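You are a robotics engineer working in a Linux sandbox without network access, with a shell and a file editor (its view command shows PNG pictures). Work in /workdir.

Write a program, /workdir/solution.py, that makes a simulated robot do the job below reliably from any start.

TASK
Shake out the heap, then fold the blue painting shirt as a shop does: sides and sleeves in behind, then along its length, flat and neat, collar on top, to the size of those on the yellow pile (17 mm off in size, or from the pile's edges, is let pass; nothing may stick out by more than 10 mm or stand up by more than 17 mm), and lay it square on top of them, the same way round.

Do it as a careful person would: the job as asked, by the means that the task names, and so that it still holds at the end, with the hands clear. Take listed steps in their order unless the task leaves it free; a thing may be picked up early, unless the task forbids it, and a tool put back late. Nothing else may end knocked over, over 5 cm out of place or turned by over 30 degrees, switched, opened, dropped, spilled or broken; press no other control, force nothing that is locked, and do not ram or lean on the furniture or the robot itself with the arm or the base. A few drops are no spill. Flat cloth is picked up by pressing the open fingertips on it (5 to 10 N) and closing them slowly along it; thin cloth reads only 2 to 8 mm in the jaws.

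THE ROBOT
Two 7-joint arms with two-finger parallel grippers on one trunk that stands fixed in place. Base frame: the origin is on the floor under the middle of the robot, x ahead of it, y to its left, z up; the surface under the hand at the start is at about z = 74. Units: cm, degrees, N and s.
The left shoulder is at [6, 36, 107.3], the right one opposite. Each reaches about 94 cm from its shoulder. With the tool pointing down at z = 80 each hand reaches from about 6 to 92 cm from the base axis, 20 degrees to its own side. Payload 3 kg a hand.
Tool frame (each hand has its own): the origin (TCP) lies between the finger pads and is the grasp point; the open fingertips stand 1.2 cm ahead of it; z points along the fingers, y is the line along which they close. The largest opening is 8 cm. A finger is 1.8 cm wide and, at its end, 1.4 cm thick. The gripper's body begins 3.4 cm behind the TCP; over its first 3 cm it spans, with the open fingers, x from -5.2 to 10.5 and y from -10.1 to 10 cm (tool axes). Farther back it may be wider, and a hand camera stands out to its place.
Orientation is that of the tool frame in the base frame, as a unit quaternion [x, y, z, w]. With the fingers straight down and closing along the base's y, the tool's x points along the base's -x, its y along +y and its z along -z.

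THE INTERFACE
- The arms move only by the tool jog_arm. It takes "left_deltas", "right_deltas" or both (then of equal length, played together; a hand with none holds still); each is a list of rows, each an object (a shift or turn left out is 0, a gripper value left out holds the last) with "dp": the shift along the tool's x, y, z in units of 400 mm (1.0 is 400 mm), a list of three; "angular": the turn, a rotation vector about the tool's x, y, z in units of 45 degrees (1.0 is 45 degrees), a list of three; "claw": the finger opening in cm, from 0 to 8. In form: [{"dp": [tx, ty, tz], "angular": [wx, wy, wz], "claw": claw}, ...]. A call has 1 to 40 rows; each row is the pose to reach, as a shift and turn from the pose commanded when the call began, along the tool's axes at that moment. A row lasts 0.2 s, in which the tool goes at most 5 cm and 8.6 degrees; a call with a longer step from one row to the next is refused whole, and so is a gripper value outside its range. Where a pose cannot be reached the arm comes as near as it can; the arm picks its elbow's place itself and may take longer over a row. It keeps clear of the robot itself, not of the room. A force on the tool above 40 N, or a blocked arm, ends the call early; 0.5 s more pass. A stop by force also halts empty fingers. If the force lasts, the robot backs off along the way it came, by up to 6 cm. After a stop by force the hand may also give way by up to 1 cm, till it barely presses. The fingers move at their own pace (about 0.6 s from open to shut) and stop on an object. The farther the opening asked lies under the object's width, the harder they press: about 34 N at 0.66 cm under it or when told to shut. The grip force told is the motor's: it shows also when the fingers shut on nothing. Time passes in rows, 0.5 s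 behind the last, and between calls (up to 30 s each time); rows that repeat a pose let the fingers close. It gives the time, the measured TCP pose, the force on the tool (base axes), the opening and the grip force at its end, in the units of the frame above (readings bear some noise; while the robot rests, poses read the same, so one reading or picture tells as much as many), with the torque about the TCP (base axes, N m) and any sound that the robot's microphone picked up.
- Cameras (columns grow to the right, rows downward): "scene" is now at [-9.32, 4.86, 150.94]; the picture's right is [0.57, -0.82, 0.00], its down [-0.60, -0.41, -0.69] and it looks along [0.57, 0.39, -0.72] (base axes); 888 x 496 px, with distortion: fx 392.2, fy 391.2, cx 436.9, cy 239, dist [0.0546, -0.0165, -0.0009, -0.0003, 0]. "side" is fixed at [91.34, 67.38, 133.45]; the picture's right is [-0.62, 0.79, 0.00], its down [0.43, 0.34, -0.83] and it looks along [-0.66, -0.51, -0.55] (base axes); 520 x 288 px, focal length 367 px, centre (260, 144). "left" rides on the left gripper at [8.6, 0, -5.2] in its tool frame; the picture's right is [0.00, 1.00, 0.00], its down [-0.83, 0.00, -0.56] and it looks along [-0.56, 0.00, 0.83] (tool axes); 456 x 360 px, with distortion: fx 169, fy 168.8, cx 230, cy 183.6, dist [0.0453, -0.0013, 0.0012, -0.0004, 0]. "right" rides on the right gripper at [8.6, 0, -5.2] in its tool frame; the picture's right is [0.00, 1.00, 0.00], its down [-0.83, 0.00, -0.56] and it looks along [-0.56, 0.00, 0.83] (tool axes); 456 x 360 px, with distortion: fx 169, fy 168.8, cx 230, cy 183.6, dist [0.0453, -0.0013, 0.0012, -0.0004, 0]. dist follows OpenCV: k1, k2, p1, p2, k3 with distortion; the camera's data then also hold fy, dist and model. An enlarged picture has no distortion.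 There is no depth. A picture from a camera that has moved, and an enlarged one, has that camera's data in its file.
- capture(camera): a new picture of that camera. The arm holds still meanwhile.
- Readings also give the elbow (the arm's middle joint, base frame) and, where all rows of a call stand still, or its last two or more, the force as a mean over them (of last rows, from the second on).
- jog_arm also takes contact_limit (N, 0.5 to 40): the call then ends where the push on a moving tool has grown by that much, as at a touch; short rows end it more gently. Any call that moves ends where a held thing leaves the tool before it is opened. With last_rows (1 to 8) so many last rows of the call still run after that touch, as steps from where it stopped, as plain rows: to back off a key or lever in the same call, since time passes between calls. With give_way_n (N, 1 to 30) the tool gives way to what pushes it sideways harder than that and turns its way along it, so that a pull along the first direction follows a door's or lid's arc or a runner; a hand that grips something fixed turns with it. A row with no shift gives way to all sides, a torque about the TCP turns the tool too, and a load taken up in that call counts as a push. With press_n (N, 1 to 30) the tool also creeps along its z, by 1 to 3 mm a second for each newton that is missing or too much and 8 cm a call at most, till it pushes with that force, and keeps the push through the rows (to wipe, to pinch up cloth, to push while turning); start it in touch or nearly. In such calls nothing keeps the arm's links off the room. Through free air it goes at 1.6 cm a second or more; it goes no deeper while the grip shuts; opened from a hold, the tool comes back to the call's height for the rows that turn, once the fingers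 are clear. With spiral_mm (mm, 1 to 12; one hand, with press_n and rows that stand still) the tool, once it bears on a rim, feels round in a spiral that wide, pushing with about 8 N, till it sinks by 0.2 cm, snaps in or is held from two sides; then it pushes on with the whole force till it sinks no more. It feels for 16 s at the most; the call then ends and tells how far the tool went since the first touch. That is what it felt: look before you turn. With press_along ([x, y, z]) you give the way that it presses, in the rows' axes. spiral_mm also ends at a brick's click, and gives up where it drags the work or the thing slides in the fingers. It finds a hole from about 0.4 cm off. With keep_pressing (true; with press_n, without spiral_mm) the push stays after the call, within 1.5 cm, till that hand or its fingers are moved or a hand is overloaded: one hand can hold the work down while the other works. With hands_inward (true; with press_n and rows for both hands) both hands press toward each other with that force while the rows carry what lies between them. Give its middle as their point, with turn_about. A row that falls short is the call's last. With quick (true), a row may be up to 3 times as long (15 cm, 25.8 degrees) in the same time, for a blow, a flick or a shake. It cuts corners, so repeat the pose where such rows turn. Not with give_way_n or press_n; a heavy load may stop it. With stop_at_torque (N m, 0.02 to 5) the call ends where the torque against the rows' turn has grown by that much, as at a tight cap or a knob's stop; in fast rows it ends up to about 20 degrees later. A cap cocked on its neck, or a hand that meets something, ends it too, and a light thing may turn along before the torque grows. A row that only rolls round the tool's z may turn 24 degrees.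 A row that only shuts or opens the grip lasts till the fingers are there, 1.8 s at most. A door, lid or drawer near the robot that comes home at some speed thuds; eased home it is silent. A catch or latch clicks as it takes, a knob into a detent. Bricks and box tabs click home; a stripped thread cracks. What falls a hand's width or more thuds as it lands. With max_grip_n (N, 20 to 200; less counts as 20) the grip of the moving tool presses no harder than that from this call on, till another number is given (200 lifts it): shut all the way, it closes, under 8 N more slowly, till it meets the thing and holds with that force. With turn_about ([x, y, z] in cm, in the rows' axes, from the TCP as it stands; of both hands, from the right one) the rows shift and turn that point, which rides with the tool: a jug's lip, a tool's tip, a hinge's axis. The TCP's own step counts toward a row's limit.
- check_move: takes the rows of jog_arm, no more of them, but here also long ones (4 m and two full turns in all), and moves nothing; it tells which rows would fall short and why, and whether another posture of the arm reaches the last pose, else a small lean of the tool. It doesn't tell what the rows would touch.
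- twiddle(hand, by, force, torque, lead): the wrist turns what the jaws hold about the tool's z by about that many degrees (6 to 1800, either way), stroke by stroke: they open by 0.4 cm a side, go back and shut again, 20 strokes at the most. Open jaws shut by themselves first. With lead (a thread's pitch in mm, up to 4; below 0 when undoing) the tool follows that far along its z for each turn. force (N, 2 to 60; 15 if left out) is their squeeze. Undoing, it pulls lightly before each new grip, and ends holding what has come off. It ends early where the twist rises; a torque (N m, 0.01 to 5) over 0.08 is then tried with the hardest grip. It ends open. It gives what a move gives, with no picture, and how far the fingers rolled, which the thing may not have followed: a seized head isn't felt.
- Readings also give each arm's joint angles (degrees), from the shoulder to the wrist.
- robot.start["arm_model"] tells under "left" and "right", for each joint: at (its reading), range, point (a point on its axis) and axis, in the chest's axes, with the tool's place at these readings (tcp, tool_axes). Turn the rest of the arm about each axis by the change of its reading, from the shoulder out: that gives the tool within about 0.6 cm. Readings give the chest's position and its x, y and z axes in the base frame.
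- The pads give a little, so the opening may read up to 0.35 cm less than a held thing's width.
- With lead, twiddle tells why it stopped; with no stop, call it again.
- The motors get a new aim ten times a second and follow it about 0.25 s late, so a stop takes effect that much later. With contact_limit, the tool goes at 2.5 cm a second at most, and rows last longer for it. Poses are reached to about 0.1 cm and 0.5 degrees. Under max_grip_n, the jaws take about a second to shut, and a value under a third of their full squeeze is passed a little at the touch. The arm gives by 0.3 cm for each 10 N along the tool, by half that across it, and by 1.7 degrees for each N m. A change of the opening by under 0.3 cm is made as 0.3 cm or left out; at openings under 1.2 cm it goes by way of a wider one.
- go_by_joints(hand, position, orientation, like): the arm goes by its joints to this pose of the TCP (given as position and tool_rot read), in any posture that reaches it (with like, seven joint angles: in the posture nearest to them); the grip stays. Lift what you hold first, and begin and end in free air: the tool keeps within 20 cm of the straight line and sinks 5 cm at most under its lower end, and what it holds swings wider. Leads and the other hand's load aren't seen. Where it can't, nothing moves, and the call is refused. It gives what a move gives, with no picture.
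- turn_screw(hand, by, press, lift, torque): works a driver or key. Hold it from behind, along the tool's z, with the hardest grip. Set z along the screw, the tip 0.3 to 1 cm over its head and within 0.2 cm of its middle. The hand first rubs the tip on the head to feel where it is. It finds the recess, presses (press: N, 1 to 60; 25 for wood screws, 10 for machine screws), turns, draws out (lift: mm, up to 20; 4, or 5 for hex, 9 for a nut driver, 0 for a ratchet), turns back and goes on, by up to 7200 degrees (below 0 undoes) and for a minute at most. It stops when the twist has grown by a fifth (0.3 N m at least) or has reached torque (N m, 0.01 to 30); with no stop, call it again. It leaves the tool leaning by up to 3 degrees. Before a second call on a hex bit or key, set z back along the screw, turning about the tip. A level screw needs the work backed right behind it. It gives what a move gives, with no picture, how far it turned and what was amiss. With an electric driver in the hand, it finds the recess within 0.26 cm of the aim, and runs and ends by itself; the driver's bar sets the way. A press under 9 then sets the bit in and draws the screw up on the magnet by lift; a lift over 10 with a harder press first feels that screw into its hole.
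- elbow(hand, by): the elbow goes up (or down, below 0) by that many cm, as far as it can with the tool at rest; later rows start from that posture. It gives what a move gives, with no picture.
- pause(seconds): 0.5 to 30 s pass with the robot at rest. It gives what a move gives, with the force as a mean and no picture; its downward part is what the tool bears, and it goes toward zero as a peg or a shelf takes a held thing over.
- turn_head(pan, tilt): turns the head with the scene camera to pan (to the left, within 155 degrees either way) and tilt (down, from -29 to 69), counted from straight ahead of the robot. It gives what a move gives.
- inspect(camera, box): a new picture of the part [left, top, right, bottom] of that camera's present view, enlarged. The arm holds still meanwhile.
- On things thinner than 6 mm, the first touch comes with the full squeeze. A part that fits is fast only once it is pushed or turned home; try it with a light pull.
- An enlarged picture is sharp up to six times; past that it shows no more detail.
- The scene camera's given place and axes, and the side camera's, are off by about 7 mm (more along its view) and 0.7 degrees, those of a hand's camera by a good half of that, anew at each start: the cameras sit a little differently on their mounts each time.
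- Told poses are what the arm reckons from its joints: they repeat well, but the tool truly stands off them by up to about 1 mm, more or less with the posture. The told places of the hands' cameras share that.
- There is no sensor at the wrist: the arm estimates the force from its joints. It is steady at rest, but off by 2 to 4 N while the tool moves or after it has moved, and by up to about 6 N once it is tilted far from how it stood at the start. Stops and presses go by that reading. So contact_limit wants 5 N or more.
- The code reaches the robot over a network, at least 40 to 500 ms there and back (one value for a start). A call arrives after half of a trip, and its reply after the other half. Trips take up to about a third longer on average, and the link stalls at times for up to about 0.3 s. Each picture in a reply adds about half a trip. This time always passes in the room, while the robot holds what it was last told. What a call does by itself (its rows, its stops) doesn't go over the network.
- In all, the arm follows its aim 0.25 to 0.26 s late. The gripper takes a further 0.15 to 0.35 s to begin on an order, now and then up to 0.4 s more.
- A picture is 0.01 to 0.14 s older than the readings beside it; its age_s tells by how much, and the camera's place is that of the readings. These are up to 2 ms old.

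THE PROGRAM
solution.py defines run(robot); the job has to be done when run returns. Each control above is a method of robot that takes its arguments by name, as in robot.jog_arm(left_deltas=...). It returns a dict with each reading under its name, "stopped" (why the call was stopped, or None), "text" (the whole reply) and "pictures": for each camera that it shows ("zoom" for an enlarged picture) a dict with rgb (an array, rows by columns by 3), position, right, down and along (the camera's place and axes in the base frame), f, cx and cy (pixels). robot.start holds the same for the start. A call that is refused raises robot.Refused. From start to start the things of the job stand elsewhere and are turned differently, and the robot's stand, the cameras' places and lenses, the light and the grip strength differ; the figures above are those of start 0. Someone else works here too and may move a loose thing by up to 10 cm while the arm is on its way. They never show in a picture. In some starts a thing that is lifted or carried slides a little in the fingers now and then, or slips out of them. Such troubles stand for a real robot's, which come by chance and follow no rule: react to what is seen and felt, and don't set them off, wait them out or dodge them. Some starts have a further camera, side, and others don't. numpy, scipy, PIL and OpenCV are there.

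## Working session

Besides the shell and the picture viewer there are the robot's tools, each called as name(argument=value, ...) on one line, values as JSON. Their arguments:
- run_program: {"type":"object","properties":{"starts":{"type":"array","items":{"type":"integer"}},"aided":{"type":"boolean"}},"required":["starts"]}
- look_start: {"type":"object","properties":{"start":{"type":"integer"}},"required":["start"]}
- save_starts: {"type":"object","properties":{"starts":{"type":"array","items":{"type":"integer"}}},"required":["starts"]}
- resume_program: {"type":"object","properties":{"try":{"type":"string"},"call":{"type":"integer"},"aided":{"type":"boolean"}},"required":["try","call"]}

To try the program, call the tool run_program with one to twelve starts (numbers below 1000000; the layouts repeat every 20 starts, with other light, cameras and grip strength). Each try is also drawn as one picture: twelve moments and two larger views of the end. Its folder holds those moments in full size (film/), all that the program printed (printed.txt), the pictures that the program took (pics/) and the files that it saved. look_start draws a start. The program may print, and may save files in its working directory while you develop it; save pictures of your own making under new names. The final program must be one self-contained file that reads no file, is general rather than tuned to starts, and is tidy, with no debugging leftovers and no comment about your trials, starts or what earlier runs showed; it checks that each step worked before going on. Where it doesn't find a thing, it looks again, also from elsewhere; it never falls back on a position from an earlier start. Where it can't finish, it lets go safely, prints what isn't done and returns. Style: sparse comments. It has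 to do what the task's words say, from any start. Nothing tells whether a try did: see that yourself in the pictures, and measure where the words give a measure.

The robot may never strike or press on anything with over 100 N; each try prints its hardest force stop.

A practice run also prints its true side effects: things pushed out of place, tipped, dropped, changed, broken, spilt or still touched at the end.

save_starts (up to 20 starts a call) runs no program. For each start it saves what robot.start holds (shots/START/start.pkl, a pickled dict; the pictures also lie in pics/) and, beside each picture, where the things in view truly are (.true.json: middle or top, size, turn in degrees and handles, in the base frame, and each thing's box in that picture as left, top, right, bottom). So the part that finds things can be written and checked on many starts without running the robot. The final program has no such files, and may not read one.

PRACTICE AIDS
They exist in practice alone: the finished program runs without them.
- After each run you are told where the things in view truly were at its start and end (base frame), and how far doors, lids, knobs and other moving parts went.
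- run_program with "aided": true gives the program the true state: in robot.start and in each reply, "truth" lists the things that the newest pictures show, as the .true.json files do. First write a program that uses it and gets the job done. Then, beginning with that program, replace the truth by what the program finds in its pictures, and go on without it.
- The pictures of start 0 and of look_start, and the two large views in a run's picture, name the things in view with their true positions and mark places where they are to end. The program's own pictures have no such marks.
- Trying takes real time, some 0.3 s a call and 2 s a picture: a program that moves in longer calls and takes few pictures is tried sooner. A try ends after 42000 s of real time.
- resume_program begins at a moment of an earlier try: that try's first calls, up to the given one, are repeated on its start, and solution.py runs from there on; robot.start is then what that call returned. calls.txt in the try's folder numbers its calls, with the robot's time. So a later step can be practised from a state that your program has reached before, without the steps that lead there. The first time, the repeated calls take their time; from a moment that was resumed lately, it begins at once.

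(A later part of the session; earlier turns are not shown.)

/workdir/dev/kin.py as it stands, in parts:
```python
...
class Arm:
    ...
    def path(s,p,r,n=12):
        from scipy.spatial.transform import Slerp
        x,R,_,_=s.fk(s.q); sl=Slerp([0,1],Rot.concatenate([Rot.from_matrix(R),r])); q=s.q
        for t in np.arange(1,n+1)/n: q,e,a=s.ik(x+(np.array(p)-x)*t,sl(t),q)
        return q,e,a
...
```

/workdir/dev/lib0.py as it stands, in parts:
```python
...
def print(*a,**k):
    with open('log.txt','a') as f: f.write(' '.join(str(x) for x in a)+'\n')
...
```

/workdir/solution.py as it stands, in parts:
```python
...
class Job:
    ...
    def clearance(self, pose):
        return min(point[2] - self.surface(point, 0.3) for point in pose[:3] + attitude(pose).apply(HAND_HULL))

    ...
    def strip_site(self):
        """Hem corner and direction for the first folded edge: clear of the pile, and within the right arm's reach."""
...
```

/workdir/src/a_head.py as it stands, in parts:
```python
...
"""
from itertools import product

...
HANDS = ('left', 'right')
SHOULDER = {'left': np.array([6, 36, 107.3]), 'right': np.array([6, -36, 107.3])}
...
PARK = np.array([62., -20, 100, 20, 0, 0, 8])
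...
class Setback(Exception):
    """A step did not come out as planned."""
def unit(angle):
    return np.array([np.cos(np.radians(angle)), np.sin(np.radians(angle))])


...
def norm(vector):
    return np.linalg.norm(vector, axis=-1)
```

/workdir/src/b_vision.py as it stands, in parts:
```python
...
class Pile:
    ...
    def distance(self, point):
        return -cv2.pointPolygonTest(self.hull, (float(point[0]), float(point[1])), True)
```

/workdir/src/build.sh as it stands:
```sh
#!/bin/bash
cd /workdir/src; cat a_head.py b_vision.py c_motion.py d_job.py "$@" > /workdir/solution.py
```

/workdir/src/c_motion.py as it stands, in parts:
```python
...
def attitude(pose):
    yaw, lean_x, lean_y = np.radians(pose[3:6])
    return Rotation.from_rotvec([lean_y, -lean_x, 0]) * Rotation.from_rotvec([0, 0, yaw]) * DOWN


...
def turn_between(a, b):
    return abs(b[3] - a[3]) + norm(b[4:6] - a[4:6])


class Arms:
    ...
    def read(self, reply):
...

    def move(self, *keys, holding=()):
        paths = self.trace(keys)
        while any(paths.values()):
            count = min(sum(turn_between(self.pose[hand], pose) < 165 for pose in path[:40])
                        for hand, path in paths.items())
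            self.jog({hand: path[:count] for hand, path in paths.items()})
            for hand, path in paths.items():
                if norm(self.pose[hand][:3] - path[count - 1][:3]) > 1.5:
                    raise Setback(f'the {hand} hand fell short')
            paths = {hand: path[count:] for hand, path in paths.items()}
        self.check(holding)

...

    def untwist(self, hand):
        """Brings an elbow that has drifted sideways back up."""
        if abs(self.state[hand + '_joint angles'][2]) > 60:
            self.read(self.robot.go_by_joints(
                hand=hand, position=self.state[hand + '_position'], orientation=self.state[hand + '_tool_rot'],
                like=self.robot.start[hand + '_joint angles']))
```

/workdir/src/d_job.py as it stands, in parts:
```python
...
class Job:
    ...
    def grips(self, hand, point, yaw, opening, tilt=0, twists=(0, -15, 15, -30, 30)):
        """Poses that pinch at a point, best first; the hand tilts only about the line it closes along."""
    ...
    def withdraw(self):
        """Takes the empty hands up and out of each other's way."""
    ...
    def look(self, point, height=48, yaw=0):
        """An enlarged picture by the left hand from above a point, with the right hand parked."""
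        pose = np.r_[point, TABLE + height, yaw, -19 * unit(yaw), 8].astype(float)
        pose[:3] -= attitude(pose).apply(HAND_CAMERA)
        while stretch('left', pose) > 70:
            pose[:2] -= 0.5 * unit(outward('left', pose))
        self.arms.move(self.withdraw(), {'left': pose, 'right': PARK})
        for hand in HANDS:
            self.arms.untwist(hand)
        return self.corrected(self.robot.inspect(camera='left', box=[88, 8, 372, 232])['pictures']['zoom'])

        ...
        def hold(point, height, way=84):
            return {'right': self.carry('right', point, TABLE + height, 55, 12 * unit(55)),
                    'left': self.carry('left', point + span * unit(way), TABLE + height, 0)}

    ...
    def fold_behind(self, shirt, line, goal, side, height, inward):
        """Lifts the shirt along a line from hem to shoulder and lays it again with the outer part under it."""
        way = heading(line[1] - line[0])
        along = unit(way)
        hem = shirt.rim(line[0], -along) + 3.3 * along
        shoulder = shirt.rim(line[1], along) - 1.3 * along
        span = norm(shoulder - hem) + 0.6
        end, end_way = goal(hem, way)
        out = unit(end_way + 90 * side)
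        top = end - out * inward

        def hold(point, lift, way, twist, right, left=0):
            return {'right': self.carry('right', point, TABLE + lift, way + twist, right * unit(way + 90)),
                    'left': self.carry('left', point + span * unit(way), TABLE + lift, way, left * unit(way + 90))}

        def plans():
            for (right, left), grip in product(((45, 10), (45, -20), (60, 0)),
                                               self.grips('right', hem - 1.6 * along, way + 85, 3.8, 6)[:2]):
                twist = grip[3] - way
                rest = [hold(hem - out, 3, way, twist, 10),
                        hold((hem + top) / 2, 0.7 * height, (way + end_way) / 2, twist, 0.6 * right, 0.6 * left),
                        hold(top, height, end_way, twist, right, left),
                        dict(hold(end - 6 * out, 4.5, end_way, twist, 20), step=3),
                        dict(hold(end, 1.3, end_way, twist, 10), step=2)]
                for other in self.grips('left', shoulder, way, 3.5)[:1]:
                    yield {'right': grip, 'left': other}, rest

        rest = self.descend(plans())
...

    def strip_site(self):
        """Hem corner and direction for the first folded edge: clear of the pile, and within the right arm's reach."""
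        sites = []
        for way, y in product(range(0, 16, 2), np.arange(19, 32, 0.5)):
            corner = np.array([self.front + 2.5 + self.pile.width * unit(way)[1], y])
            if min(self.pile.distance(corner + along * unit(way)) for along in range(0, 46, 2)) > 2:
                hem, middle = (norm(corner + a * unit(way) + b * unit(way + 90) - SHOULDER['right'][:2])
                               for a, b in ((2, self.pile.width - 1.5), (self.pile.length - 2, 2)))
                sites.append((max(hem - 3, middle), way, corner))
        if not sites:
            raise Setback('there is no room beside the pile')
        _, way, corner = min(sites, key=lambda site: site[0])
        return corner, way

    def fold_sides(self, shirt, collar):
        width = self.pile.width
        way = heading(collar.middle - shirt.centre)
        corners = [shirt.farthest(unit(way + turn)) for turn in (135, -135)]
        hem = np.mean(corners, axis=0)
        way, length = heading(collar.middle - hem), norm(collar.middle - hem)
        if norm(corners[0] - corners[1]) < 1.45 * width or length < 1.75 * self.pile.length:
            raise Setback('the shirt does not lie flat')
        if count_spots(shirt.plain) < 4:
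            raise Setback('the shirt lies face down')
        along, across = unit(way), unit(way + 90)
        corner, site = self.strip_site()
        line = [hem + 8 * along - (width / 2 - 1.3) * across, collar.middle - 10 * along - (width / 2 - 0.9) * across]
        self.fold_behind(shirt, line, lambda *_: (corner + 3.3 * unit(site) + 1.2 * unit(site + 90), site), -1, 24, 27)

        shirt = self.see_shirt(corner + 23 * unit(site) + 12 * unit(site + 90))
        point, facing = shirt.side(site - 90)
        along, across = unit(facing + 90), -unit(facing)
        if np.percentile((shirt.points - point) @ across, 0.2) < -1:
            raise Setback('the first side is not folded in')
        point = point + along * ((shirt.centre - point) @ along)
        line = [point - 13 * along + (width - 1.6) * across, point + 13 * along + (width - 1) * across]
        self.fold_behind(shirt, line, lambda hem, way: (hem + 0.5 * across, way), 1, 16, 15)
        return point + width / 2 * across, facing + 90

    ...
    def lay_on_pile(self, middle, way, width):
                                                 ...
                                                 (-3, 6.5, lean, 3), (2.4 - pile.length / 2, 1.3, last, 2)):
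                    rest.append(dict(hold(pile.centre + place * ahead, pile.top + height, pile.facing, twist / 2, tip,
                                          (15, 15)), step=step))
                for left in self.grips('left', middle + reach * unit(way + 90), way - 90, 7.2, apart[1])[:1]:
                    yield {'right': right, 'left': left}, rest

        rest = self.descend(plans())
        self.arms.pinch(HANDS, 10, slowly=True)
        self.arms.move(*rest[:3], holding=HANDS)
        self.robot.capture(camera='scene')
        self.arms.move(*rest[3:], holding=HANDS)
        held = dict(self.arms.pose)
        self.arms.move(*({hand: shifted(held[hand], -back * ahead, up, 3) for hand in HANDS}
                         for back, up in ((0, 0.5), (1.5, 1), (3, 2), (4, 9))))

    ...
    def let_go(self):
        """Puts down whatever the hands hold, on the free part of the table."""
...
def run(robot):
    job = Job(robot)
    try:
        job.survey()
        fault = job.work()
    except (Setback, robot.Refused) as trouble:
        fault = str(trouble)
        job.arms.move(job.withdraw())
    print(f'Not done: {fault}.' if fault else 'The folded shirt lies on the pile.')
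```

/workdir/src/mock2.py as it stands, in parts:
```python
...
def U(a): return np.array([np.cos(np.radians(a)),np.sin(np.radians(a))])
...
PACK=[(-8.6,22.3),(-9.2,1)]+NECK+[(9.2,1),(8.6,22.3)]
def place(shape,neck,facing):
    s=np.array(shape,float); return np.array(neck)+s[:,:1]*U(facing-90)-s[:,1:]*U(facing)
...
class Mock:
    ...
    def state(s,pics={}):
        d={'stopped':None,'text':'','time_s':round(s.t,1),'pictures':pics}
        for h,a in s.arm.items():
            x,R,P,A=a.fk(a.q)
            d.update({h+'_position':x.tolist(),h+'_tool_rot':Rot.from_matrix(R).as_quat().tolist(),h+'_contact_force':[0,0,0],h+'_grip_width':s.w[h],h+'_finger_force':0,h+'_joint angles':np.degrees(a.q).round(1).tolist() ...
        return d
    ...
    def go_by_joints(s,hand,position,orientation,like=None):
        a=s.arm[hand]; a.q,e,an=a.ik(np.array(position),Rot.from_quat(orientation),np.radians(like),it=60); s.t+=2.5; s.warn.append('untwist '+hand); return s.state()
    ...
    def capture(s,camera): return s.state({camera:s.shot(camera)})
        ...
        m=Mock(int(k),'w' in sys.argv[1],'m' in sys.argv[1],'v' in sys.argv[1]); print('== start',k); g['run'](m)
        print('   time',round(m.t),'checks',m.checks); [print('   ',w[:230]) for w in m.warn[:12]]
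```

```bash
cd /workdir; ls runs/014_start9 runs/014_start9/film runs/014_start9/pics | head -60; cat runs/014_start9/printed.txt | tail -30; cat dev/vis.py; cat dev/piles.py | head -30
```

```text
runs/014_start9:
M.pkl
M_gl.pkl
M_gr.pkl
M_hl.pkl
M_hr.pkl
M_ol.pkl
M_or.pkl
M_s.pkl
M_ul.pkl
M_up.pkl
M_ur.pkl
calls.txt
film
film.png
log.txt
pics
printed.txt
solution.py

runs/014_start9/film:
00_162s.png
01_162s.png
02_177s.png
03_177s.png
04_177s.png
05_177s.png
06_187s.png
07_187s.png
08_187s.png
09_187s.png
10_194s.png
11_194s.png

runs/014_start9/pics:
144_zoom.json
144_zoom.png
152_left.json
152_left.png
153_right.json
153_right.png
156_zoom.json
156_zoom.png
157_left.json
157_left.png
158_right.json
158_right.png
162_left.json
162_left.png
163_right.json
163_right.png
166_left.json
166_left.png
167_right.json
167_right.png
170_zoom.json
170_zoom.png
172_zoom.json
172_zoom.png
import numpy as np, cv2, pickle, json
from PIL import Image
def project(pic, P):
    d = np.asarray(P,float)-np.asarray(pic['position'])
    z = d@np.asarray(pic['along']); zz=np.maximum(z,1e-3)
    x = d@np.asarray(pic['right'])/zz; y = d@np.asarray(pic['down'])/zz
    if 'dist' in pic:
        k1,k2,p1,p2,k3 = pic['dist']; r2=np.minimum(x*x+y*y,6)
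        g=1+k1*r2+k2*r2**2+k3*r2**3
        x,y = x*g+2*p1*x*y+p2*(r2+2*x*x), y*g+p1*(r2+2*y*y)+2*p2*x*y
    u=pic['f']*x+pic['cx']; v=pic.get('fy',pic['f'])*y+pic['cy']
    return np.stack([np.where(z>0,u,-9),np.where(z>0,v,-9)],-1)
def ortho(pic,z=74,x0=15,x1=100,y0=-30,y1=110,s=8,grid=True):
    X,Y=np.meshgrid(x1-np.arange((x1-x0)*s)/s,y1-np.arange((y1-y0)*s)/s,indexing='ij')
    uv=project(pic,np.stack([X,Y,np.full_like(X,z)],-1)).astype(np.float32)
    im=cv2.remap(np.ascontiguousarray(pic['rgb']),uv[...,0],uv[...,1],cv2.INTER_CUBIC)
    if grid:
        for x in range(-(-x0//10)*10,x1,10):
            for y in range(-(-y0//10)*10,y1,10):
                cv2.drawMarker(im,(int((y1-y)*s),int((x1-x)*s)),(255,0,0),cv2.MARKER_CROSS,7,1)
            cv2.putText(im,str(x),(2,int((x1-x)*s)+4),0,.4,(255,0,0))
        for y in range(-(-y0//10)*10,y1,10): cv2.putText(im,str(y),(int((y1-y)*s)-8,12),0,.4,(255,0,0))
    return im
def load(path):
    if path.endswith('.pkl'): return pickle.load(open(path,'rb'))['pic']
    p=json.load(open(path[:-4]+'.json')); p['rgb']=np.array(Image.open(path).convert('RGB')); return p
def montage(ims,cols,out='/workdir/dev/v.jpg',labels=None,scale=1):
    ims=[cv2.resize(np.ascontiguousarray(i),None,fx=scale,fy=scale,interpolation=cv2.INTER_AREA) if scale!=1 else np.ascontiguousarray(i).copy() for i in ims]
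    w=max(i.shape[1] for i in ims);h=max(i.shape[0] for i in ims)
    M=np.zeros((h*((len(ims)+cols-1)//cols),w*cols,3),np.uint8)
    for k,i in enumerate(ims):
        if labels: cv2.putText(i,str(labels[k]),(4,i.shape[0]-6),0,.5,(0,0,0),3);cv2.putText(i,str(labels[k]),(4,i.shape[0]-6),0,.5,(255,255,0),1)
        M[k//cols*h:k//cols*h+i.shape[0],k%cols*w:k%cols*w+i.shape[1]]=i
    Image.fromarray(M).save(out,quality=88)
import json,glob,numpy as np,cv2
from PIL import Image
P={}
for k in range(20):
    best={}
    for f in glob.glob(f'/workdir/shots/{k}/pics/*.true.json'):
        T=json.load(open(f)); T=T if isinstance(T,list) else T.get('things',T)
        for t in T:
            if 'yellow painting' in t['name']: best[round(t['centre'][2])]=t
    P[k]=best[max(best)]
def corners(t,grow=0):
    a=np.radians(t['yaw']); u=np.array([np.cos(a),np.sin(a)]); v=np.array([-u[1],u[0]]); c=np.array(t['centre'][:2])
    return np.array([c+u*i*(t['size'][0]/2+grow)+v*j*(t['size'][1]/2+grow) for i,j in ((1,1),(1,-1),(-1,-1),(-1,1))])
if __name__=='__main__':
    s=8; im=np.full((90*s,120*s,3),255,np.uint8)
    f=lambda p:np.c_[(90-np.array(p)[...,1].ravel())*s,(110-np.array(p)[...,0].ravel())*s].astype(np.int32)
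    for x in range(30,110,10): cv2.line(im,tuple(f([x,90])[0]),tuple(f([x,-30])[0]),(220,220,220)); cv2.putText(im,str(x),tuple(f([x,89])[0]),0,.4,(0,0,0))
    for y in range(-20,90,10): cv2.line(im,tuple(f([20,y])[0]),tuple(f([110,y])[0]),(220,220,220)); cv2.putText(im,str(y),tuple(f([107,y])[0]),0,.4,(0,0,0))
    cv2.line(im,tuple(f([34,90])[0]),tuple(f([34,-30])[0]),(0,0,0))
    for r in (80,86,92): cv2.circle(im,tuple(f([6,-36])[0]),r*s,(0,150,0))
    for k,t in P.items():
        print(k,t['centre'],t['size'],t['yaw']+90); C=corners(t); cv2.polylines(im,[f(C)],True,(200,120,0)); cv2.putText(im,str(k),tuple(f(C[np.argmax(C[:,1])])[0]),0,.4,(255,0,0))
    Image.fromarray(im).save('v.jpg')
```

View /workdir/runs/014_start9/film.png

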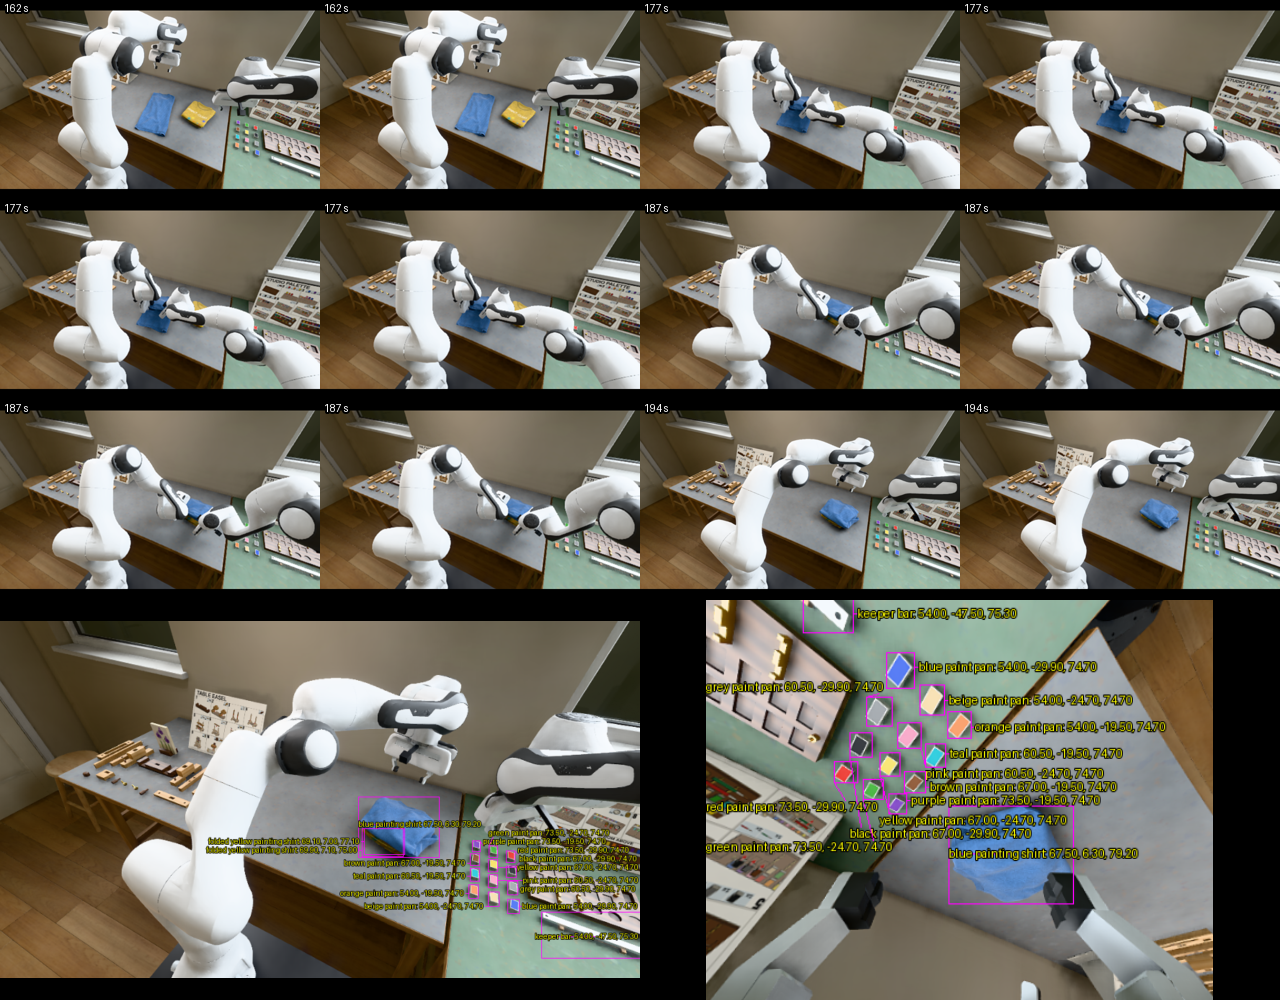

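```bash
cd /workdir; cat runs/014_start9/log.txt | tail -30; tail -40 runs/007_start9/calls.txt | cut -c1-150; grep -n "" runs/007_start9/calls.txt | sed -n 55,66p | cut -c1-200
```

```text
[go] t=165.1 real=9 stop=None l:[58.  50.1 97.9] F[-1.6, 1.2, 1.0] w7.15 r:[56.1 15.  92.1] F[-1.1, -0.9, -0.2] w7.2
      q [-18.6, 5.1, 3.5, 126.8, -0.2, 48.3, -97.3] [5.0, 43.9, 46.2, 97.0, -32.9, 40.9, -14.5]
OK? mid every row is in reach
[down] t=167.4 real=59 stop=None l:[57.9 43.8 76.5] F[-2.0, 2.0, 0.2] w7.15 r:[59.8 28.5 76.4] F[-1.0, -0.3, 0.9] w7.2
      q [-18.1, 30.5, 8.4, 129.7, 10.6, 21.0, -103.3] [30.3, 80.3, 37.0, 49.8, -33.9, 39.2, -21.5]
[mid shut] t=176.6 real=635 stop=None l:[58.  43.8 75.6] F[-1.6, 1.6, 9.9] w0.43 r:[60.  28.9 75.8] F[-0.7, -1.0, 9.9] w0.7
      q [-17.5, 32.0, 7.9, 128.9, 10.0, 20.2, -102.7] [32.1, 82.7, 36.7, 45.3, -33.1, 40.4, -22.5]
   truth M_gl [[42.7, 25.1, 74.2], [41.6, 39.7, 74.2], [69.0, 36.2, 75.3], [68.5, 38.2, 74.1]] [77.2, 39.2, 74.3] 77.6 0.5
   truth M_gr [[42.7, 25.1, 74.2], [41.6, 39.7, 74.2], [69.0, 36.2, 75.3], [68.5, 38.2, 74.1]] [77.2, 39.2, 74.3] 77.6 0.5
[up] t=181.9 real=965 stop=None l:[ 81.3  12.1 103.5] F[-1.2, -1.0, -1.3] w0.4 r:[ 77.2  -3.3 103.1] F[-1.8, 0.7, 0.7] w0.7
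      q [-0.3, 36.0, 20.4, 83.0, 7.0, 38.7, -99.8] [-1.0, 35.8, 31.9, 88.8, -40.5, 33.9, -17.7]
   truth M_up [[75.3, -7.0, 84.3], [79.7, 12.3, 84.5], [81.5, 4.9, 89.2], [78.4, 2.6, 89.2]] [82.5, 4.0, 84.0] 104.8 0.13
   truth M_ul [[75.2, -7.1, 84.4], [79.2, 12.6, 84.7], [81.3, 5.1, 89.3], [78.2, 2.7, 89.2]] [82.4, 4.2, 84.1] 104.9 0.13
   truth M_ur [[76.2, -7.4, 84.4], [79.8, 12.4, 84.6], [81.8, 5.0, 89.3], [78.7, 2.6, 89.2]] [83.3, 3.9, 84.1] 104.9 0.13
[lay] t=186.6 real=1241 stop=None l:[62.1 17.2 81. ] F[-0.8, -0.9, 0.1] w0.4 r:[57.8  1.8 80.8] F[0.0, 0.6, 2.5] w0.7
      q [-23.0, 42.4, 39.5, 134.2, 6.6, -20.6, -116.6] [30.8, 35.7, 3.9, 112.3, -105.1, 19.4, 64.1]
   truth M_hl [[70.7, -7.7, 74.8], [78.2, 12.2, 78.5], [74.1, 6.5, 79.3], [71.3, 4.3, 80.4]] [78.8, 4.7, 78.7] 82.5 0.32
   truth M_hr [[70.7, -7.7, 74.8], [78.2, 12.2, 78.5], [74.1, 6.5, 79.3], [71.3, 4.3, 80.4]] [78.8, 4.7, 78.7] 82.5 0.32
[open] t=189.3 real=1324 stop=None l:[58.4 18.2 89.9] F[-0.8, 0.7, 1.2] w3.01 r:[54.   2.9 89.8] F[-1.1, 0.3, 1.2] w3.0
      q [-39.0, 26.1, 54.6, 145.8, 2.9, -14.3, -107.4] [31.5, 21.1, 6.5, 122.6, -89.8, 20.9, 51.0]
   truth M_ol [[71.2, -6.7, 74.2], [78.2, 12.1, 78.5], [74.1, 6.4, 79.1], [71.3, 4.2, 80.4]] [78.8, 4.5, 78.7] 81.7 0.34
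   truth M_or [[71.2, -6.7, 74.2], [78.2, 12.1, 78.5], [74.1, 6.4, 79.1], [71.3, 4.2, 80.4]] [78.8, 4.5, 78.7] 81.7 0.34
[go] t=191.9 real=1335 stop=None l:[ 55.  25. 102.] F[-2.1, 0.0, 0.7] w8.0 r:[ 54.9 -17.9 102. ] F[-0.1, 0.3, 0.2] w8.0
      q [-30.5, -6.0, 42.6, 131.7, 5.2, 52.7, -50.9] [7.4, -1.2, 12.8, 127.9, 0.3, 53.1, -19.9]
   truth M_s [[71.2, -6.7, 74.2], [78.2, 12.1, 78.5], [74.1, 6.4, 79.1], [71.3, 4.2, 80.4]] [78.8, 4.5, 78.7] 81.7 0.34
[look] t=194.2 real=1348 stop=None l:[ 69.1   8.  100.1] F[-2.7, -0.1, 0.9] w8.0 r:[ 54.9 -18.  102. ] F[0.0, 0.7, -0.4] w8.0
      q [4.4, 49.3, 33.7, 58.5, -20.0, 97.0, 17.0] [7.5, -1.2, 12.8, 127.9, 0.2, 53.1, -19.8]
   truth M [[71.2, -6.7, 74.2], [78.2, 12.1, 78.5], [74.1, 6.4, 79.1], [71.3, 4.2, 80.4]] [78.8, 4.5, 78.7] 81.7 0.34
23 39.9 s capture
24 40.1 s capture
25 42.3 s jog_arm
26 43.7 s jog_arm
27 45.6 s jog_arm
28 45.7 s capture
29 48.7 s jog_arm
30 48.8 s capture
31 51.2 s jog_arm
32 53.3 s jog_arm
33 53.4 s inspect
34 57.8 s jog_arm
35 60.9 s jog_arm
36 64.2 s jog_arm
37 64.3 s capture
38 64.4 s inspect
39 64.6 s capture
40 67.2 s jog_arm
41 67.3 s check_move
42 71.0 s jog_arm
43 73.2 s jog_arm
44 73.3 s check_move
45 77.4 s jog_arm
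46 77.5 s check_move
47 79.4 s jog_arm
48 79.5 s inspect
49 79.6 s check_move
50 85.7 s jog_arm
51 85.8 s inspect
52 85.9 s check_move
53 87.5 s jog_arm
54 87.6 s check_move
55 90.9 s jog_arm
56 93.2 s jog_arm
57 93.3 s inspect
58 96.9 s jog_arm
59 103.3 s jog_arm
60 106.6 s jog_arm
61 109.8 s jog_arm
62 109.8 s inspect
55:55 90.9 s jog_arm
56:56 93.2 s jog_arm
57:57 93.3 s inspect
58:58 96.9 s jog_arm
59:59 103.3 s jog_arm
60:60 106.6 s jog_arm
61:61 109.8 s jog_arm
62:62 109.8 s inspect
```

```bash
cd /workdir/src; python3 - <<'E'
import re
def sub(f,a,b):
    s=open(f).read(); assert s.count(a)==1,(f,a,s.count(a)); open(f,'w').write(s.replace(a,b))
sub('a_head.py','from itertools import product','from contextlib import suppress\nfrom itertools import product')
sub('a_head.py',"PARK =","ELBOW_UP = [0, 0, 0, 120, 0, 60, 0]\nPARK =")
sub('c_motion.py','''            self.read(self.robot.go_by_joints(
                hand=hand, position=self.state[hand + '_position'], orientation=self.state[hand + '_tool_rot'],
                like=self.robot.start[hand + '_joint angles']))''','''            with suppress(self.robot.Refused):
                self.read(self.robot.go_by_joints(hand=hand, position=self.state[hand + '_position'],
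                                                  orientation=self.state[hand + '_tool_rot'], like=ELBOW_UP))''')
sub('d_job.py','''        top = end - out * inward

''','''        # The hem has less to lay under than the sleeve, so its hand need not go as far.
        swing = inward
        while norm(end - swing * out - SHOULDER['right'][:2]) > 90 and swing > 10:
            swing -= 1
        top, top_way = end - swing * out, end_way - side * np.degrees(np.arcsin((inward - swing) / span))

''')
sub('d_job.py','''            for (right, left), grip in product(((45, 10), (45, -20), (60, 0)),
                                               self.grips('right', hem - 1.6 * along, way + 85, 3.8, 6)[:2]):
                twist = grip[3] - way
                rest = [hold(hem - out, 3, way, twist, 10),
                        hold((hem + top) / 2, 0.7 * height, (way + end_way) / 2, twist, 0.6 * right, 0.6 * left),
                        hold(top, height, end_way, twist, right, left),
                        dict(hold(end - 6 * out, 4.5, end_way, twist, 20), step=3),
                        dict(hold(end, 1.3, end_way, twist, 10), step=2)]
                for other in self.grips('left', shoulder, way, 3.5)[:1]:
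                    yield {'right': grip, 'left': other}, rest
''','''            for low, (right, left) in product((10, 22, 32), ((45, 10), (45, -20), (60, 0))):
                for grip, other in product(self.grips('right', hem - 1.6 * along, way + 85, 3.8, low)[:1],
                                           self.grips('left', shoulder, way, 3.5)[:1]):
                    twist = grip[3] - way
                    yield {'right': grip, 'left': other}, [
                        hold(hem - out, 3, way, twist, low + 4),
                        hold((hem + top) / 2, 0.7 * height, (way + top_way) / 2, twist, (low + right) / 2, left / 2),
                        hold(top, height, top_way, twist, right, left),
                        dict(hold(end - 6 * out, 4.5, end_way, twist, low + 10), step=3),
                        dict(hold(end, 1.3, end_way, twist, low), step=2)]
''')
sub('d_job.py','''        self.arms.move(*rest[:3], holding=HANDS)
        self.robot.capture(camera='scene')
        self.arms.move(*rest[3:], holding=HANDS)
''','''        self.arms.move(*rest[:3], holding=HANDS)
        self.arms.move(*rest[3:], holding=HANDS)
''')
sub('d_job.py','''        fault = str(trouble)
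        job.arms.move(job.withdraw())
''','''        fault = str(trouble)
    if fault:
        with suppress(Setback, robot.Refused):
            job.let_go()
        with suppress(Setback, robot.Refused):
            job.arms.move(job.withdraw())
''')
E
./build.sh; (timeout 570 python3 mock2.py - 0 1 2 3 4 5 6 7 8 9 > /tmp/m1.txt 2>&1 &  timeout 570 python3 mock2.py - 10 11 12 13 14 15 16 17 18 19 > /tmp/m2.txt 2>&1; wait); cat /tmp/m1.txt /tmp/m2.txt | grep -v "GAP fold_sides/fold_behind" | uniq | cut -c1-200
```

```text
== start 0
Starting again, as the hands cannot reach the next grip.
Starting again, as the sides are not folded to the size of the pile.
Not done: the shirt could not be laid out and folded in time.
   time 547 checks 24
== start 1
The folded shirt lies on the pile.
   time 197 checks 8
== start 2
The folded shirt lies on the pile.
   time 199 checks 8
    GAP see_pile/look 1.7
== start 3
The folded shirt lies on the pile.
   time 196 checks 11
    GAP see_pile/look 1.9
    check lay_on_pile {'left': (0.9, 2.4, 10, [7.0, 32.0, 17.0, 147.0, 7.0, -33.0, -81.0])} gap 8.9
    check lay_on_pile {'left': (0.9, 2.4, 10, [7.0, 32.0, 17.0, 147.0, 7.0, -33.0, -81.0])} gap 8.7
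    check lay_on_pile {'left': (0.9, 2.4, 10, [7.0, 32.0, 17.0, 147.0, 7.0, -33.0, -81.0])} gap 9.0
== start 4
The folded shirt lies on the pile.
   time 197 checks 11
    GAP see_pile/look 1.9
    check lay_on_pile {'left': (3.3, 9.5, 10, [64.0, 27.0, -18.0, 162.0, 15.0, -33.0, -51.0]), 'right': (2.1, 5.6, 10, [64.0, 29.0, -15.0, 155.0, 14.0, -33.0, -54.0])} gap 8.8
    check lay_on_pile {'left': (3.3, 9.5, 10, [64.0, 27.0, -18.0, 162.0, 15.0, -33.0, -51.0]), 'right': (2.1, 5.6, 10, [64.0, 29.0, -15.0, 155.0, 14.0, -33.0, -49.0])} gap 8.6
    check lay_on_pile {'left': (3.3, 9.5, 10, [64.0, 27.0, -18.0, 162.0, 15.0, -33.0, -51.0]), 'right': (2.1, 5.6, 10, [64.0, 29.0, -15.0, 155.0, 14.0, -33.0, -62.0])} gap 8.9
== start 5
The folded shirt lies on the pile.
   time 196 checks 11
    GAP see_pile/look 1.7
    check lay_on_pile {'left': (1.2, 3.0, 10, [23.0, 30.0, 4.0, 147.0, 9.0, -33.0, -71.0])} gap 8.7
    check lay_on_pile {'left': (1.2, 3.0, 10, [23.0, 30.0, 4.0, 147.0, 9.0, -33.0, -71.0])} gap 8.6
    check lay_on_pile {'left': (1.2, 3.0, 10, [23.0, 30.0, 4.0, 147.0, 9.0, -33.0, -71.0])} gap 8.9
== start 6
The folded shirt lies on the pile.
   time 198 checks 11
    GAP survey/look 1.9
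    GAP see_shirt/look 1.9
    GAP see_pile/look 2.0
    GAP measure_strip/see_shirt/look 2.0
    check lay_on_pile {'left': (3.7, 11.4, 10, [16.0, 27.0, 18.0, 160.0, 8.0, -33.0, -79.0])} gap 8.8
    check lay_on_pile {'left': (3.7, 11.4, 10, [16.0, 27.0, 18.0, 160.0, 8.0, -33.0, -79.0])} gap 10.3
    check lay_on_pile {'left': (3.7, 11.4, 10, [16.0, 27.0, 18.0, 160.0, 8.0, -33.0, -79.0])} gap 9.3
== start 7
The folded shirt lies on the pile.
   time 197 checks 11
    GAP see_pile/look 1.9
    check lay_on_pile {'right': (0.6, 1.4, 11, [18.0, 32.0, 13.0, 144.0, 10.0, -33.0, -79.0])} gap 11.1
    check lay_on_pile {'right': (0.6, 1.4, 11, [18.0, 32.0, 13.0, 144.0, 10.0, -33.0, -74.0])} gap 10.7
    check lay_on_pile {'right': (0.6, 1.5, 11, [18.0, 32.0, 13.0, 144.0, 10.0, -33.0, -87.0])} gap 10.3
== start 8
Starting again, as the hands cannot reach the next grip.
Starting again, as the sides are not folded to the size of the pile.
Not done: the shirt could not be laid out and folded in time.
   time 548 checks 24
== start 9
The folded shirt lies on the pile.
   time 197 checks 8
== start 10
The folded shirt lies on the pile.
   time 196 checks 11
    GAP see_pile/look 1.9
    check lay_on_pile {'left': (1.0, 2.6, 10, [37.0, 30.0, -6.0, 148.0, 11.0, -33.0, -63.0])} gap 8.8
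    check lay_on_pile {'left': (1.0, 2.6, 10, [37.0, 30.0, -6.0, 148.0, 11.0, -33.0, -63.0])} gap 8.6
    check lay_on_pile {'left': (1.0, 2.6, 10, [37.0, 30.0, -6.0, 148.0, 11.0, -33.0, -63.0])} gap 8.9
== start 11
The folded shirt lies on the pile.
   time 198 checks 8
    GAP see_pile/look 1.9
== start 12
The folded shirt lies on the pile.
   time 200 checks 11
    GAP survey/look 1.5
    GAP see_shirt/look 1.5
    GAP see_pile/look 1.6
    GAP measure_strip/see_shirt/look 1.6
    check lay_on_pile {'left': (3.6, 10.9, 10, [33.0, 26.0, 6.0, 160.0, 10.0, -33.0, -69.0])} gap 8.7
    check lay_on_pile {'left': (3.6, 10.9, 10, [33.0, 26.0, 6.0, 160.0, 10.0, -33.0, -69.0])} gap 8.9
== start 13
The folded shirt lies on the pile.
   time 199 checks 8
== start 14
The folded shirt lies on the pile.
   time 197 checks 11
    GAP see_pile/look 1.9
    check lay_on_pile {'left': (0.6, 1.4, 11, [31.0, 31.0, 1.0, 145.0, 9.0, -33.0, -69.0])} gap 8.6
    check lay_on_pile {'left': (0.6, 1.4, 11, [31.0, 31.0, 1.0, 145.0, 9.0, -33.0, -69.0])} gap 8.4
    check lay_on_pile {'left': (0.6, 1.4, 11, [31.0, 31.0, 1.0, 145.0, 9.0, -33.0, -69.0])} gap 8.7
== start 15
Starting again, as the left hand fell short.
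Not done: the shirt could not be laid out and folded in time.
   time 522 checks 8
    SHORT check_result/look {'left': (5.7, 23.7, 9, [1.0, 34.0, 38.0, 88.0, 151.0, -33.0, -171.0])}
    SHORT let_go {'left': (0.8, 1.9, 0, [-9.0, 47.0, 54.0, 79.0, 140.0, -33.0, -126.0])}
    SHORT see_shirt/look {'left': (7.4, 57.8, 9, [-48.0, 25.0, 56.0, 95.0, 155.0, -33.0, -163.0])}
    SHORT let_go {'left': (0.8, 2.0, 0, [-54.0, 29.0, 67.0, 97.0, 142.0, -33.0, -152.0])}
    SHORT see_shirt/look {'left': (7.4, 57.7, 8, [-47.0, 24.0, 55.0, 95.0, 156.0, -33.0, -163.0])}
    SHORT let_go {'left': (0.8, 2.1, 0, [-53.0, 29.0, 66.0, 96.0, 142.0, -33.0, -153.0])}
== start 16
The folded shirt lies on the pile.
   time 197 checks 11
    GAP see_pile/look 2.0
    check lay_on_pile {'left': (3.1, 8.7, 10, [13.0, 28.0, 15.0, 156.0, 8.0, -33.0, -77.0])} gap 8.8
    check lay_on_pile {'left': (3.1, 8.7, 10, [13.0, 28.0, 15.0, 156.0, 8.0, -33.0, -77.0])} gap 8.6
    check lay_on_pile {'left': (3.1, 8.7, 10, [13.0, 28.0, 15.0, 156.0, 8.0, -33.0, -77.0])} gap 8.9
== start 17
Starting again, as the hands cannot reach the next grip.
Starting again, as the sides are not folded to the size of the pile.
Not done: the shirt could not be laid out and folded in time.
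   time 547 checks 24
== start 18
The folded shirt lies on the pile.
   time 199 checks 11
    check lay_on_pile {'left': (0.9, 2.3, 10, [-19.0, 36.0, 38.0, 150.0, 7.0, -33.0, -102.0])} gap 8.8
    check lay_on_pile {'left': (0.9, 2.3, 10, [-19.0, 36.0, 38.0, 150.0, 7.0, -33.0, -102.0])} gap 8.6
    check lay_on_pile {'left': (0.9, 2.3, 10, [-19.0, 36.0, 38.0, 150.0, 7.0, -33.0, -102.0])} gap 8.9
    untwist left
== start 19
The folded shirt lies on the pile.
   time 198 checks 8
    GAP see_pile/look 1.9
```

```bash
cd /workdir/src; cat > t1.py <<'E'
import sys,numpy as np
g={}; exec(compile(open('/workdir/solution.py').read(),'solution.py','exec'),g)
from mock2 import *
from piles import corners
for k in range(20):
    m=Mock(k); j=g['Job'](m); j.front=34.4
    t=PILES[k]; f=t['yaw']+90; n=np.array(t['centre'][:2])+11.15*U(f)
    P=g['Pile'].__new__(g['Pile']); P.hull=cv2.convexHull(place(PACK,n,f).astype(np.float32)); P.width=18.4;P.length=22.3;P.top=78.2; j.pile=P
    c,w=j.strip_site()
    hem,mid=(np.linalg.norm(c+a*U(w)+b*U(w+90)-[6,-36]) for a,b in ((2,16.9),(20.3,2)))
    top=P.hull[:,0][np.argmax(P.hull[:,0,1])]
    print(k,np.round(t['centre'][:2]),round(f),'top',top.round(1),'site',c.round(1),w,'hem %.1f mid %.1f'%(hem,mid))
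for lean in (0,10,20,30,34,40,45):
    d=max(d for d in np.arange(70,99,.1) if g['stretch']('right',g['tips_at'](np.array([6,-36+d]),74.3,90,lean*U(90),3.8))<71)
    print(lean,round(d,1),round(j.clearance(g['tips_at'](np.array([6,-36+d]),74.3,90,lean*U(90),3.8)),2))
E
python3 t1.py; python3 mock2.py - 0 | grep -v GAP | head -20 | cut -c1-200
```

```text
0 [59. 10.] 23 top [64.9 22.5] site [37.5 23.5] 2 hem 83.3 mid 80.9
1 [68.  9.] 4 top [77.8 18.7] site [37.5 19.5] 2 hem 79.6 mid 77.9
2 [57.  4.] -31 top [51.5 17.1] site [36.9 19.5] 0 hem 79.5 mid 77.0
3 [64.  8.] -2 top [53.4 16.7] site [36.9 19. ] 0 hem 79.1 mid 76.6
4 [51.  3.] 3 top [60.9 13.1] site [36.9 19. ] 0 hem 79.1 mid 76.6
5 [64.  8.] 3 top [73.6 17.2] site [36.9 19.5] 0 hem 79.5 mid 77.0
6 [51.  2.] -11 top [41.9 12.3] site [36.9 19. ] 0 hem 79.1 mid 76.6
7 [62. -1.] 6 top [70.9  9.3] site [36.9 19. ] 0 hem 79.1 mid 76.6
8 [58. 10.] -17 top [50.2 21.1] site [36.9 23. ] 0 hem 82.7 mid 79.6
9 [69.  7.] -16 top [60.4 18.5] site [36.9 20.5] 0 hem 80.4 mid 77.7
10 [63.  6.] 5 top [71.9 15.8] site [36.9 19. ] 0 hem 79.1 mid 76.6
11 [64.  0.] 3 top [74.1 10. ] site [36.9 19. ] 0 hem 79.1 mid 76.6
12 [52.  1.] -7 top [41.5 11.2] site [36.9 19. ] 0 hem 79.1 mid 76.6
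13 [66.  7.] -27 top [60.2 19.8] site [36.9 22. ] 0 hem 81.8 mid 78.9
14 [62.  2.] -1 top [72.7 11.3] site [36.9 19. ] 0 hem 79.1 mid 76.6
15 [64.  7.] 13 top [71.5 18.5] site [36.9 20.5] 0 hem 80.4 mid 77.7
16 [58.  7.] -3 top [47.1 15.9] site [36.9 19. ] 0 hem 79.1 mid 76.6
17 [63.  9.] 23 top [68.5 21.3] site [37.5 22.5] 2 hem 82.3 mid 80.2
18 [61.  8.] -11 top [51.7 18.6] site [36.9 20.5] 0 hem 80.4 mid 77.7
19 [65.  1.] -11 top [55.5 11.2] site [36.9 19. ] 0 hem 79.1 mid 76.6
0 78.9 4.9
10 82.3 3.67
20 85.1 1.84
30 87.3 -0.03
34 87.9 -0.78
40 88.6 -1.9
45 88.9 -2.81
== start 0
Starting again, as the hands cannot reach the next grip.
Starting again, as the sides are not folded to the size of the pile.
Starting again, as the sides are not folded to the size of the pile.
Not done: the shirt could not be laid out and folded in time.
   time 547 checks 24
```

```bash
cd /workdir/src; sed -i 's/for w in m.warn\[:12\]\]/for w in [w for w in m.warn if "g" in sys.argv[1] or not w.startswith("GAP")][:12]]/' mock2.py; python3 mock2.py - 0  | cut -c1-200;  python3 mock2.py v 0 | sed -n '/fold_behind/p;/Starting/q' | cut -c1-150
```

```text
== start 0
Starting again, as the hands cannot reach the next grip.
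Starting again, as the sides are not folded to the size of the pile.
Starting again, as the sides are not folded to the size of the pile.
Not done: the shirt could not be laid out and folded in time.
   time 547 checks 24
 132.0 fold_sides/fold_behind/descend                n=19 gap=2 [78.2 30.  76.2] [40.  32.6 76.3]
 137.6 fold_sides/fold_behind/pinch                  n=8 gap=1 [78.2 30.  76.2] [41.6 32.5 76.3]
 142.7 fold_sides/fold_behind                        n=22 gap=0 [78.2 26.1 76.5] [41.  24.7 76.7]
 144.4 fold_sides/fold_behind/release                n=5 gap=2 [78.3 24.1 84.5] [39.  24.6 84.7]
 152.9 fold_sides/fold_behind/descend                n=21 gap=3 [77.7 42.8 76.2] [39.5 40.1 76.4]
 158.5 fold_sides/fold_behind/pinch                  n=8 gap=2 [77.7 42.8 76.2] [41.1 40.2 76.4]
 162.4 fold_sides/fold_behind                        n=16 gap=2 [78.3 43.3 76.5] [41.  40.7 76.8]
 164.1 fold_sides/fold_behind/release                n=5 gap=3 [78.2 45.3 84.5] [39.  40.6 84.9]
```

```bash
cd /workdir/src; python3 - <<'E'
def sub(f,a,b):
    s=open(f).read(); assert s.count(a)==1,(f,a,s.count(a)); open(f,'w').write(s.replace(a,b))
def between(f,a,b,new):
    s=open(f).read(); i=s.index(a); j=s.index(b,i) if b else len(s); open(f,'w').write(s[:i]+new+s[j:])
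between('c_motion.py','    def untwist(',None,'''    def settle(self, hand, pose):
        """Goes to a pose by the joints if the arm has not got there, or only in a twisted posture."""
        joints = self.state[hand + '_joint angles']
        if abs(joints[2]) > 60 or abs(joints[4]) > 90 or norm(self.pose[hand][:3] - pose[:3]) > 1.5:
            with suppress(self.robot.Refused):
                reply = self.robot.go_by_joints(hand=hand, position=pose[:3].tolist(), like=ELBOW_UP,
                                                orientation=attitude(pose).as_quat().tolist())
                self.pose[hand] = pose
                self.read(reply)


''')
sub('c_motion.py','def move(self, *keys, holding=()):','def move(self, *keys, holding=(), exact=True):')
sub('c_motion.py','if norm(self.pose[hand][:3] - path[count - 1][:3]) > 1.5:','if exact and norm(self.pose[hand][:3] - path[count - 1][:3]) > 1.5:')
sub('c_motion.py','count = min(sum(turn_between(self.pose[hand], pose) < 165 for pose in path[:40])\n                        for hand, path in paths.items())','count = max(1, min(sum(turn_between(self.pose[hand], pose) < 165 for pose in path[:40])\n                               for hand, path in paths.items()))')
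sub('d_job.py','''        self.arms.move(self.withdraw(), {'left': pose, 'right': PARK})
        for hand in HANDS:
            self.arms.untwist(hand)
''','''        self.arms.move(self.withdraw(), {'left': pose, 'right': PARK}, exact=False)
        self.arms.settle('right', PARK)
        self.arms.settle('left', pose)
''')
between('d_job.py','    def strip_site(','    def fold_sides','''    def strip_site(self):
        """Hem corner and direction for the first folded edge: clear of the pile, and within the right arm's reach."""
        pile = self.pile
        for slack, y, way in product((1.3, 0.7, 0), np.arange(20, 31, 0.7), (0, 4, 8, 12)):
            along, across = unit(way), unit(way + 90)
            corner = np.array([self.front + 2.5 + pile.width * along[1], y])
            grips = (corner + a * along + (b + error) * across for error in (slack, -slack)
                     for a, b in ((pile.length - 2, 2), (2, pile.width - 1.5)))
            if (min(pile.distance(corner + a * along) for a in range(0, 46, 2)) > 2
                    and all(self.grips('right', point, way + 90, 7.2, 10, (0, -12, 12)) for point in grips)):
                return corner, way
        raise Setback('there is no room beside the pile')

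''')
E
./build.sh; sed -i 's/c,w=j.strip_site()/import time;t0=time.time();c,w=j.strip_site();print(round(time.time()-t0,1),end=" ")/' t1.py; python3 t1.py | head -20
```

```text
Traceback (most recent call last):
  File "/workdir/src/t1.py", line 9, in <module>
    import time;t0=time.time();c,w=j.strip_site();print(round(time.time()-t0,1),end=" ")
                                   ~~~~~~~~~~~~^^
  File "solution.py", line 745, in strip_site
    raise Setback('there is no room beside the pile')
Setback: there is no room beside the pile
```

```bash
cd /workdir/src; cat > t2.py <<'E'
import sys,numpy as np
g={}; exec(compile(open('/workdir/solution.py').read(),'solution.py','exec'),g)
from mock2 import *
for k in (0,17,8,13):
    m=Mock(k); j=g['Job'](m); j.front=34.4
    t=PILES[k]; f=t['yaw']+90; n=np.array(t['centre'][:2])+11.15*U(f)
    P=g['Pile'].__new__(g['Pile']); P.hull=cv2.convexHull(place(PACK,n,f).astype(np.float32)); P.width=18.4;P.length=22.3;P.top=78.2; j.pile=P
    for y in range(22,34):
        print(k,y,end=' | ')
        for x,op in ((57.5,7.2),(55,7.2),(39,3.8)):
            for tw in (0,-20,20,-40,40):
                r=j.grips('right',np.array([x,y+(16.9 if x<40 else 2)]),90+tw,op,10,(0,))
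                print('%3d'%np.linalg.norm(r[0][4:6]) if r else '  .',end='')
            print(' |',end='')
        print()
E
python3 t2.py
```

```text
0 22 |   6  5  6  6  6 |  6  5  6  6  6 | 10 10 12 10  . |
0 23 |   6  5  6  6  . |  6  5  6  6  6 | 13 11 17 12  . |
0 24 |   .  5  .  6  . |  6  5  6 10  6 | 16 14 22 16  . |
0 25 |   .  .  . 10  . |  6  5  6 10  . | 20 18  . 19  . |
0 26 |   .  .  . 10  . |  6  5  . 10  . |  . 22  .  .  . |
0 27 |   .  .  . 12  . |  . 10  . 10  . |  .  .  .  .  . |
0 28 |   . 15  . 14  . |  . 10  . 10  . |  .  .  .  .  . |
0 29 |   . 19  . 18  . | 16 13  . 13  . |  .  .  .  .  . |
0 30 |   . 22  . 21  . | 19 15  . 14  . |  .  .  .  .  . |
0 31 |   .  .  .  .  . |  . 19  . 18  . |  .  .  .  .  . |
0 32 |   .  .  .  .  . |  . 22  . 22  . |  .  .  .  .  . |
0 33 |   .  .  .  .  . |  .  .  .  .  . |  .  .  .  .  . |
17 22 |   6  5  6 10  6 |  6  5  6 10  6 | 10 10 12 10  . |
17 23 |   6  5  6 10  . |  6  5  6 10  6 | 13 11 17 12  . |
17 24 |   .  5  . 10  . |  6 10  6 10  6 | 16 14 22 16  . |
17 25 |   . 10  . 10  . |  6 10  6 10  . | 20 18  . 19  . |
17 26 |   . 10  . 10  . | 10 10 10 10  . |  . 22  .  .  . |
17 27 |  16 13  . 12  . | 10 10 14 10  . |  .  .  .  .  . |
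17 28 |  20 15  . 14  . | 13 10 20 10  . |  .  .  .  .  . |
17 29 |   . 19  . 18  . | 16 13  . 13  . |  .  .  .  .  . |
17 30 |   . 22  . 21  . | 19 15  . 14  . |  .  .  .  .  . |
17 31 |   .  .  .  .  . |  . 19  . 18  . |  .  .  .  .  . |
17 32 |   .  .  .  .  . |  . 22  . 22  . |  .  .  .  .  . |
17 33 |   .  .  .  .  . |  .  .  .  .  . |  .  .  .  .  . |
8 22 |   6  5  6  6  6 |  6  5  6  6  6 | 10 10 12 10  . |
8 23 |   6  5  6  6  . |  6  5  6  6  6 | 13 11 17 12  . |
8 24 |   .  5  .  6  . |  6  5  6  6  6 | 16 14 22 16  . |
8 25 |   .  .  .  .  . |  6  5  6  6  . | 20 18  . 19  . |
8 26 |   .  .  .  .  . |  6  5  .  6  . |  . 22  .  .  . |
8 27 |   .  .  .  .  . |  .  .  . 21  . |  .  .  .  .  . |
8 28 |   .  .  .  .  . |  .  .  . 10  . |  .  .  .  .  . |
8 29 |   .  .  . 18  . |  .  .  . 13  . |  .  .  .  .  . |
8 30 |   . 22  . 21  . |  . 15  . 14  . |  .  .  .  .  . |
8 31 |   .  .  .  .  . |  . 19  . 18  . |  .  .  .  .  . |
8 32 |   .  .  .  .  . |  . 22  . 22  . |  .  .  .  .  . |
8 33 |   .  .  .  .  . |  .  .  .  .  . |  .  .  .  .  . |
13 22 |   6 10  6 10  6 |  6 10  6 10  6 | 10 10 12 10  . |
13 23 |   6 10  6 10  . |  6 10  6 10  6 | 13 11 17 12  . |
13 24 |   . 10  . 10  . | 10 10  6 10  6 | 16 14 22 16  . |
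13 25 |   . 10  . 10  . | 10 10  6 10  . | 20 18  . 19  . |
13 26 |   . 10  . 10  . | 10 10  . 10  . |  . 22  .  .  . |
13 27 |   . 13  . 12  . | 10 10  . 10  . |  .  .  .  .  . |
13 28 |   . 15  . 14  . | 13 10 20 10  . |  .  .  .  .  . |
13 29 |   . 19  . 18  . | 16 13  . 13  . |  .  .  .  .  . |
13 30 |   . 22  . 21  . | 19 15  . 14  . |  .  .  .  .  . |
13 31 |   .  .  .  .  . |  . 19  . 18  . |  .  .  .  .  . |
13 32 |   .  .  .  .  . |  . 22  . 22  . |  .  .  .  .  . |
13 33 |   .  .  .  .  . |  .  .  .  .  . |  .  .  .  .  . |
```

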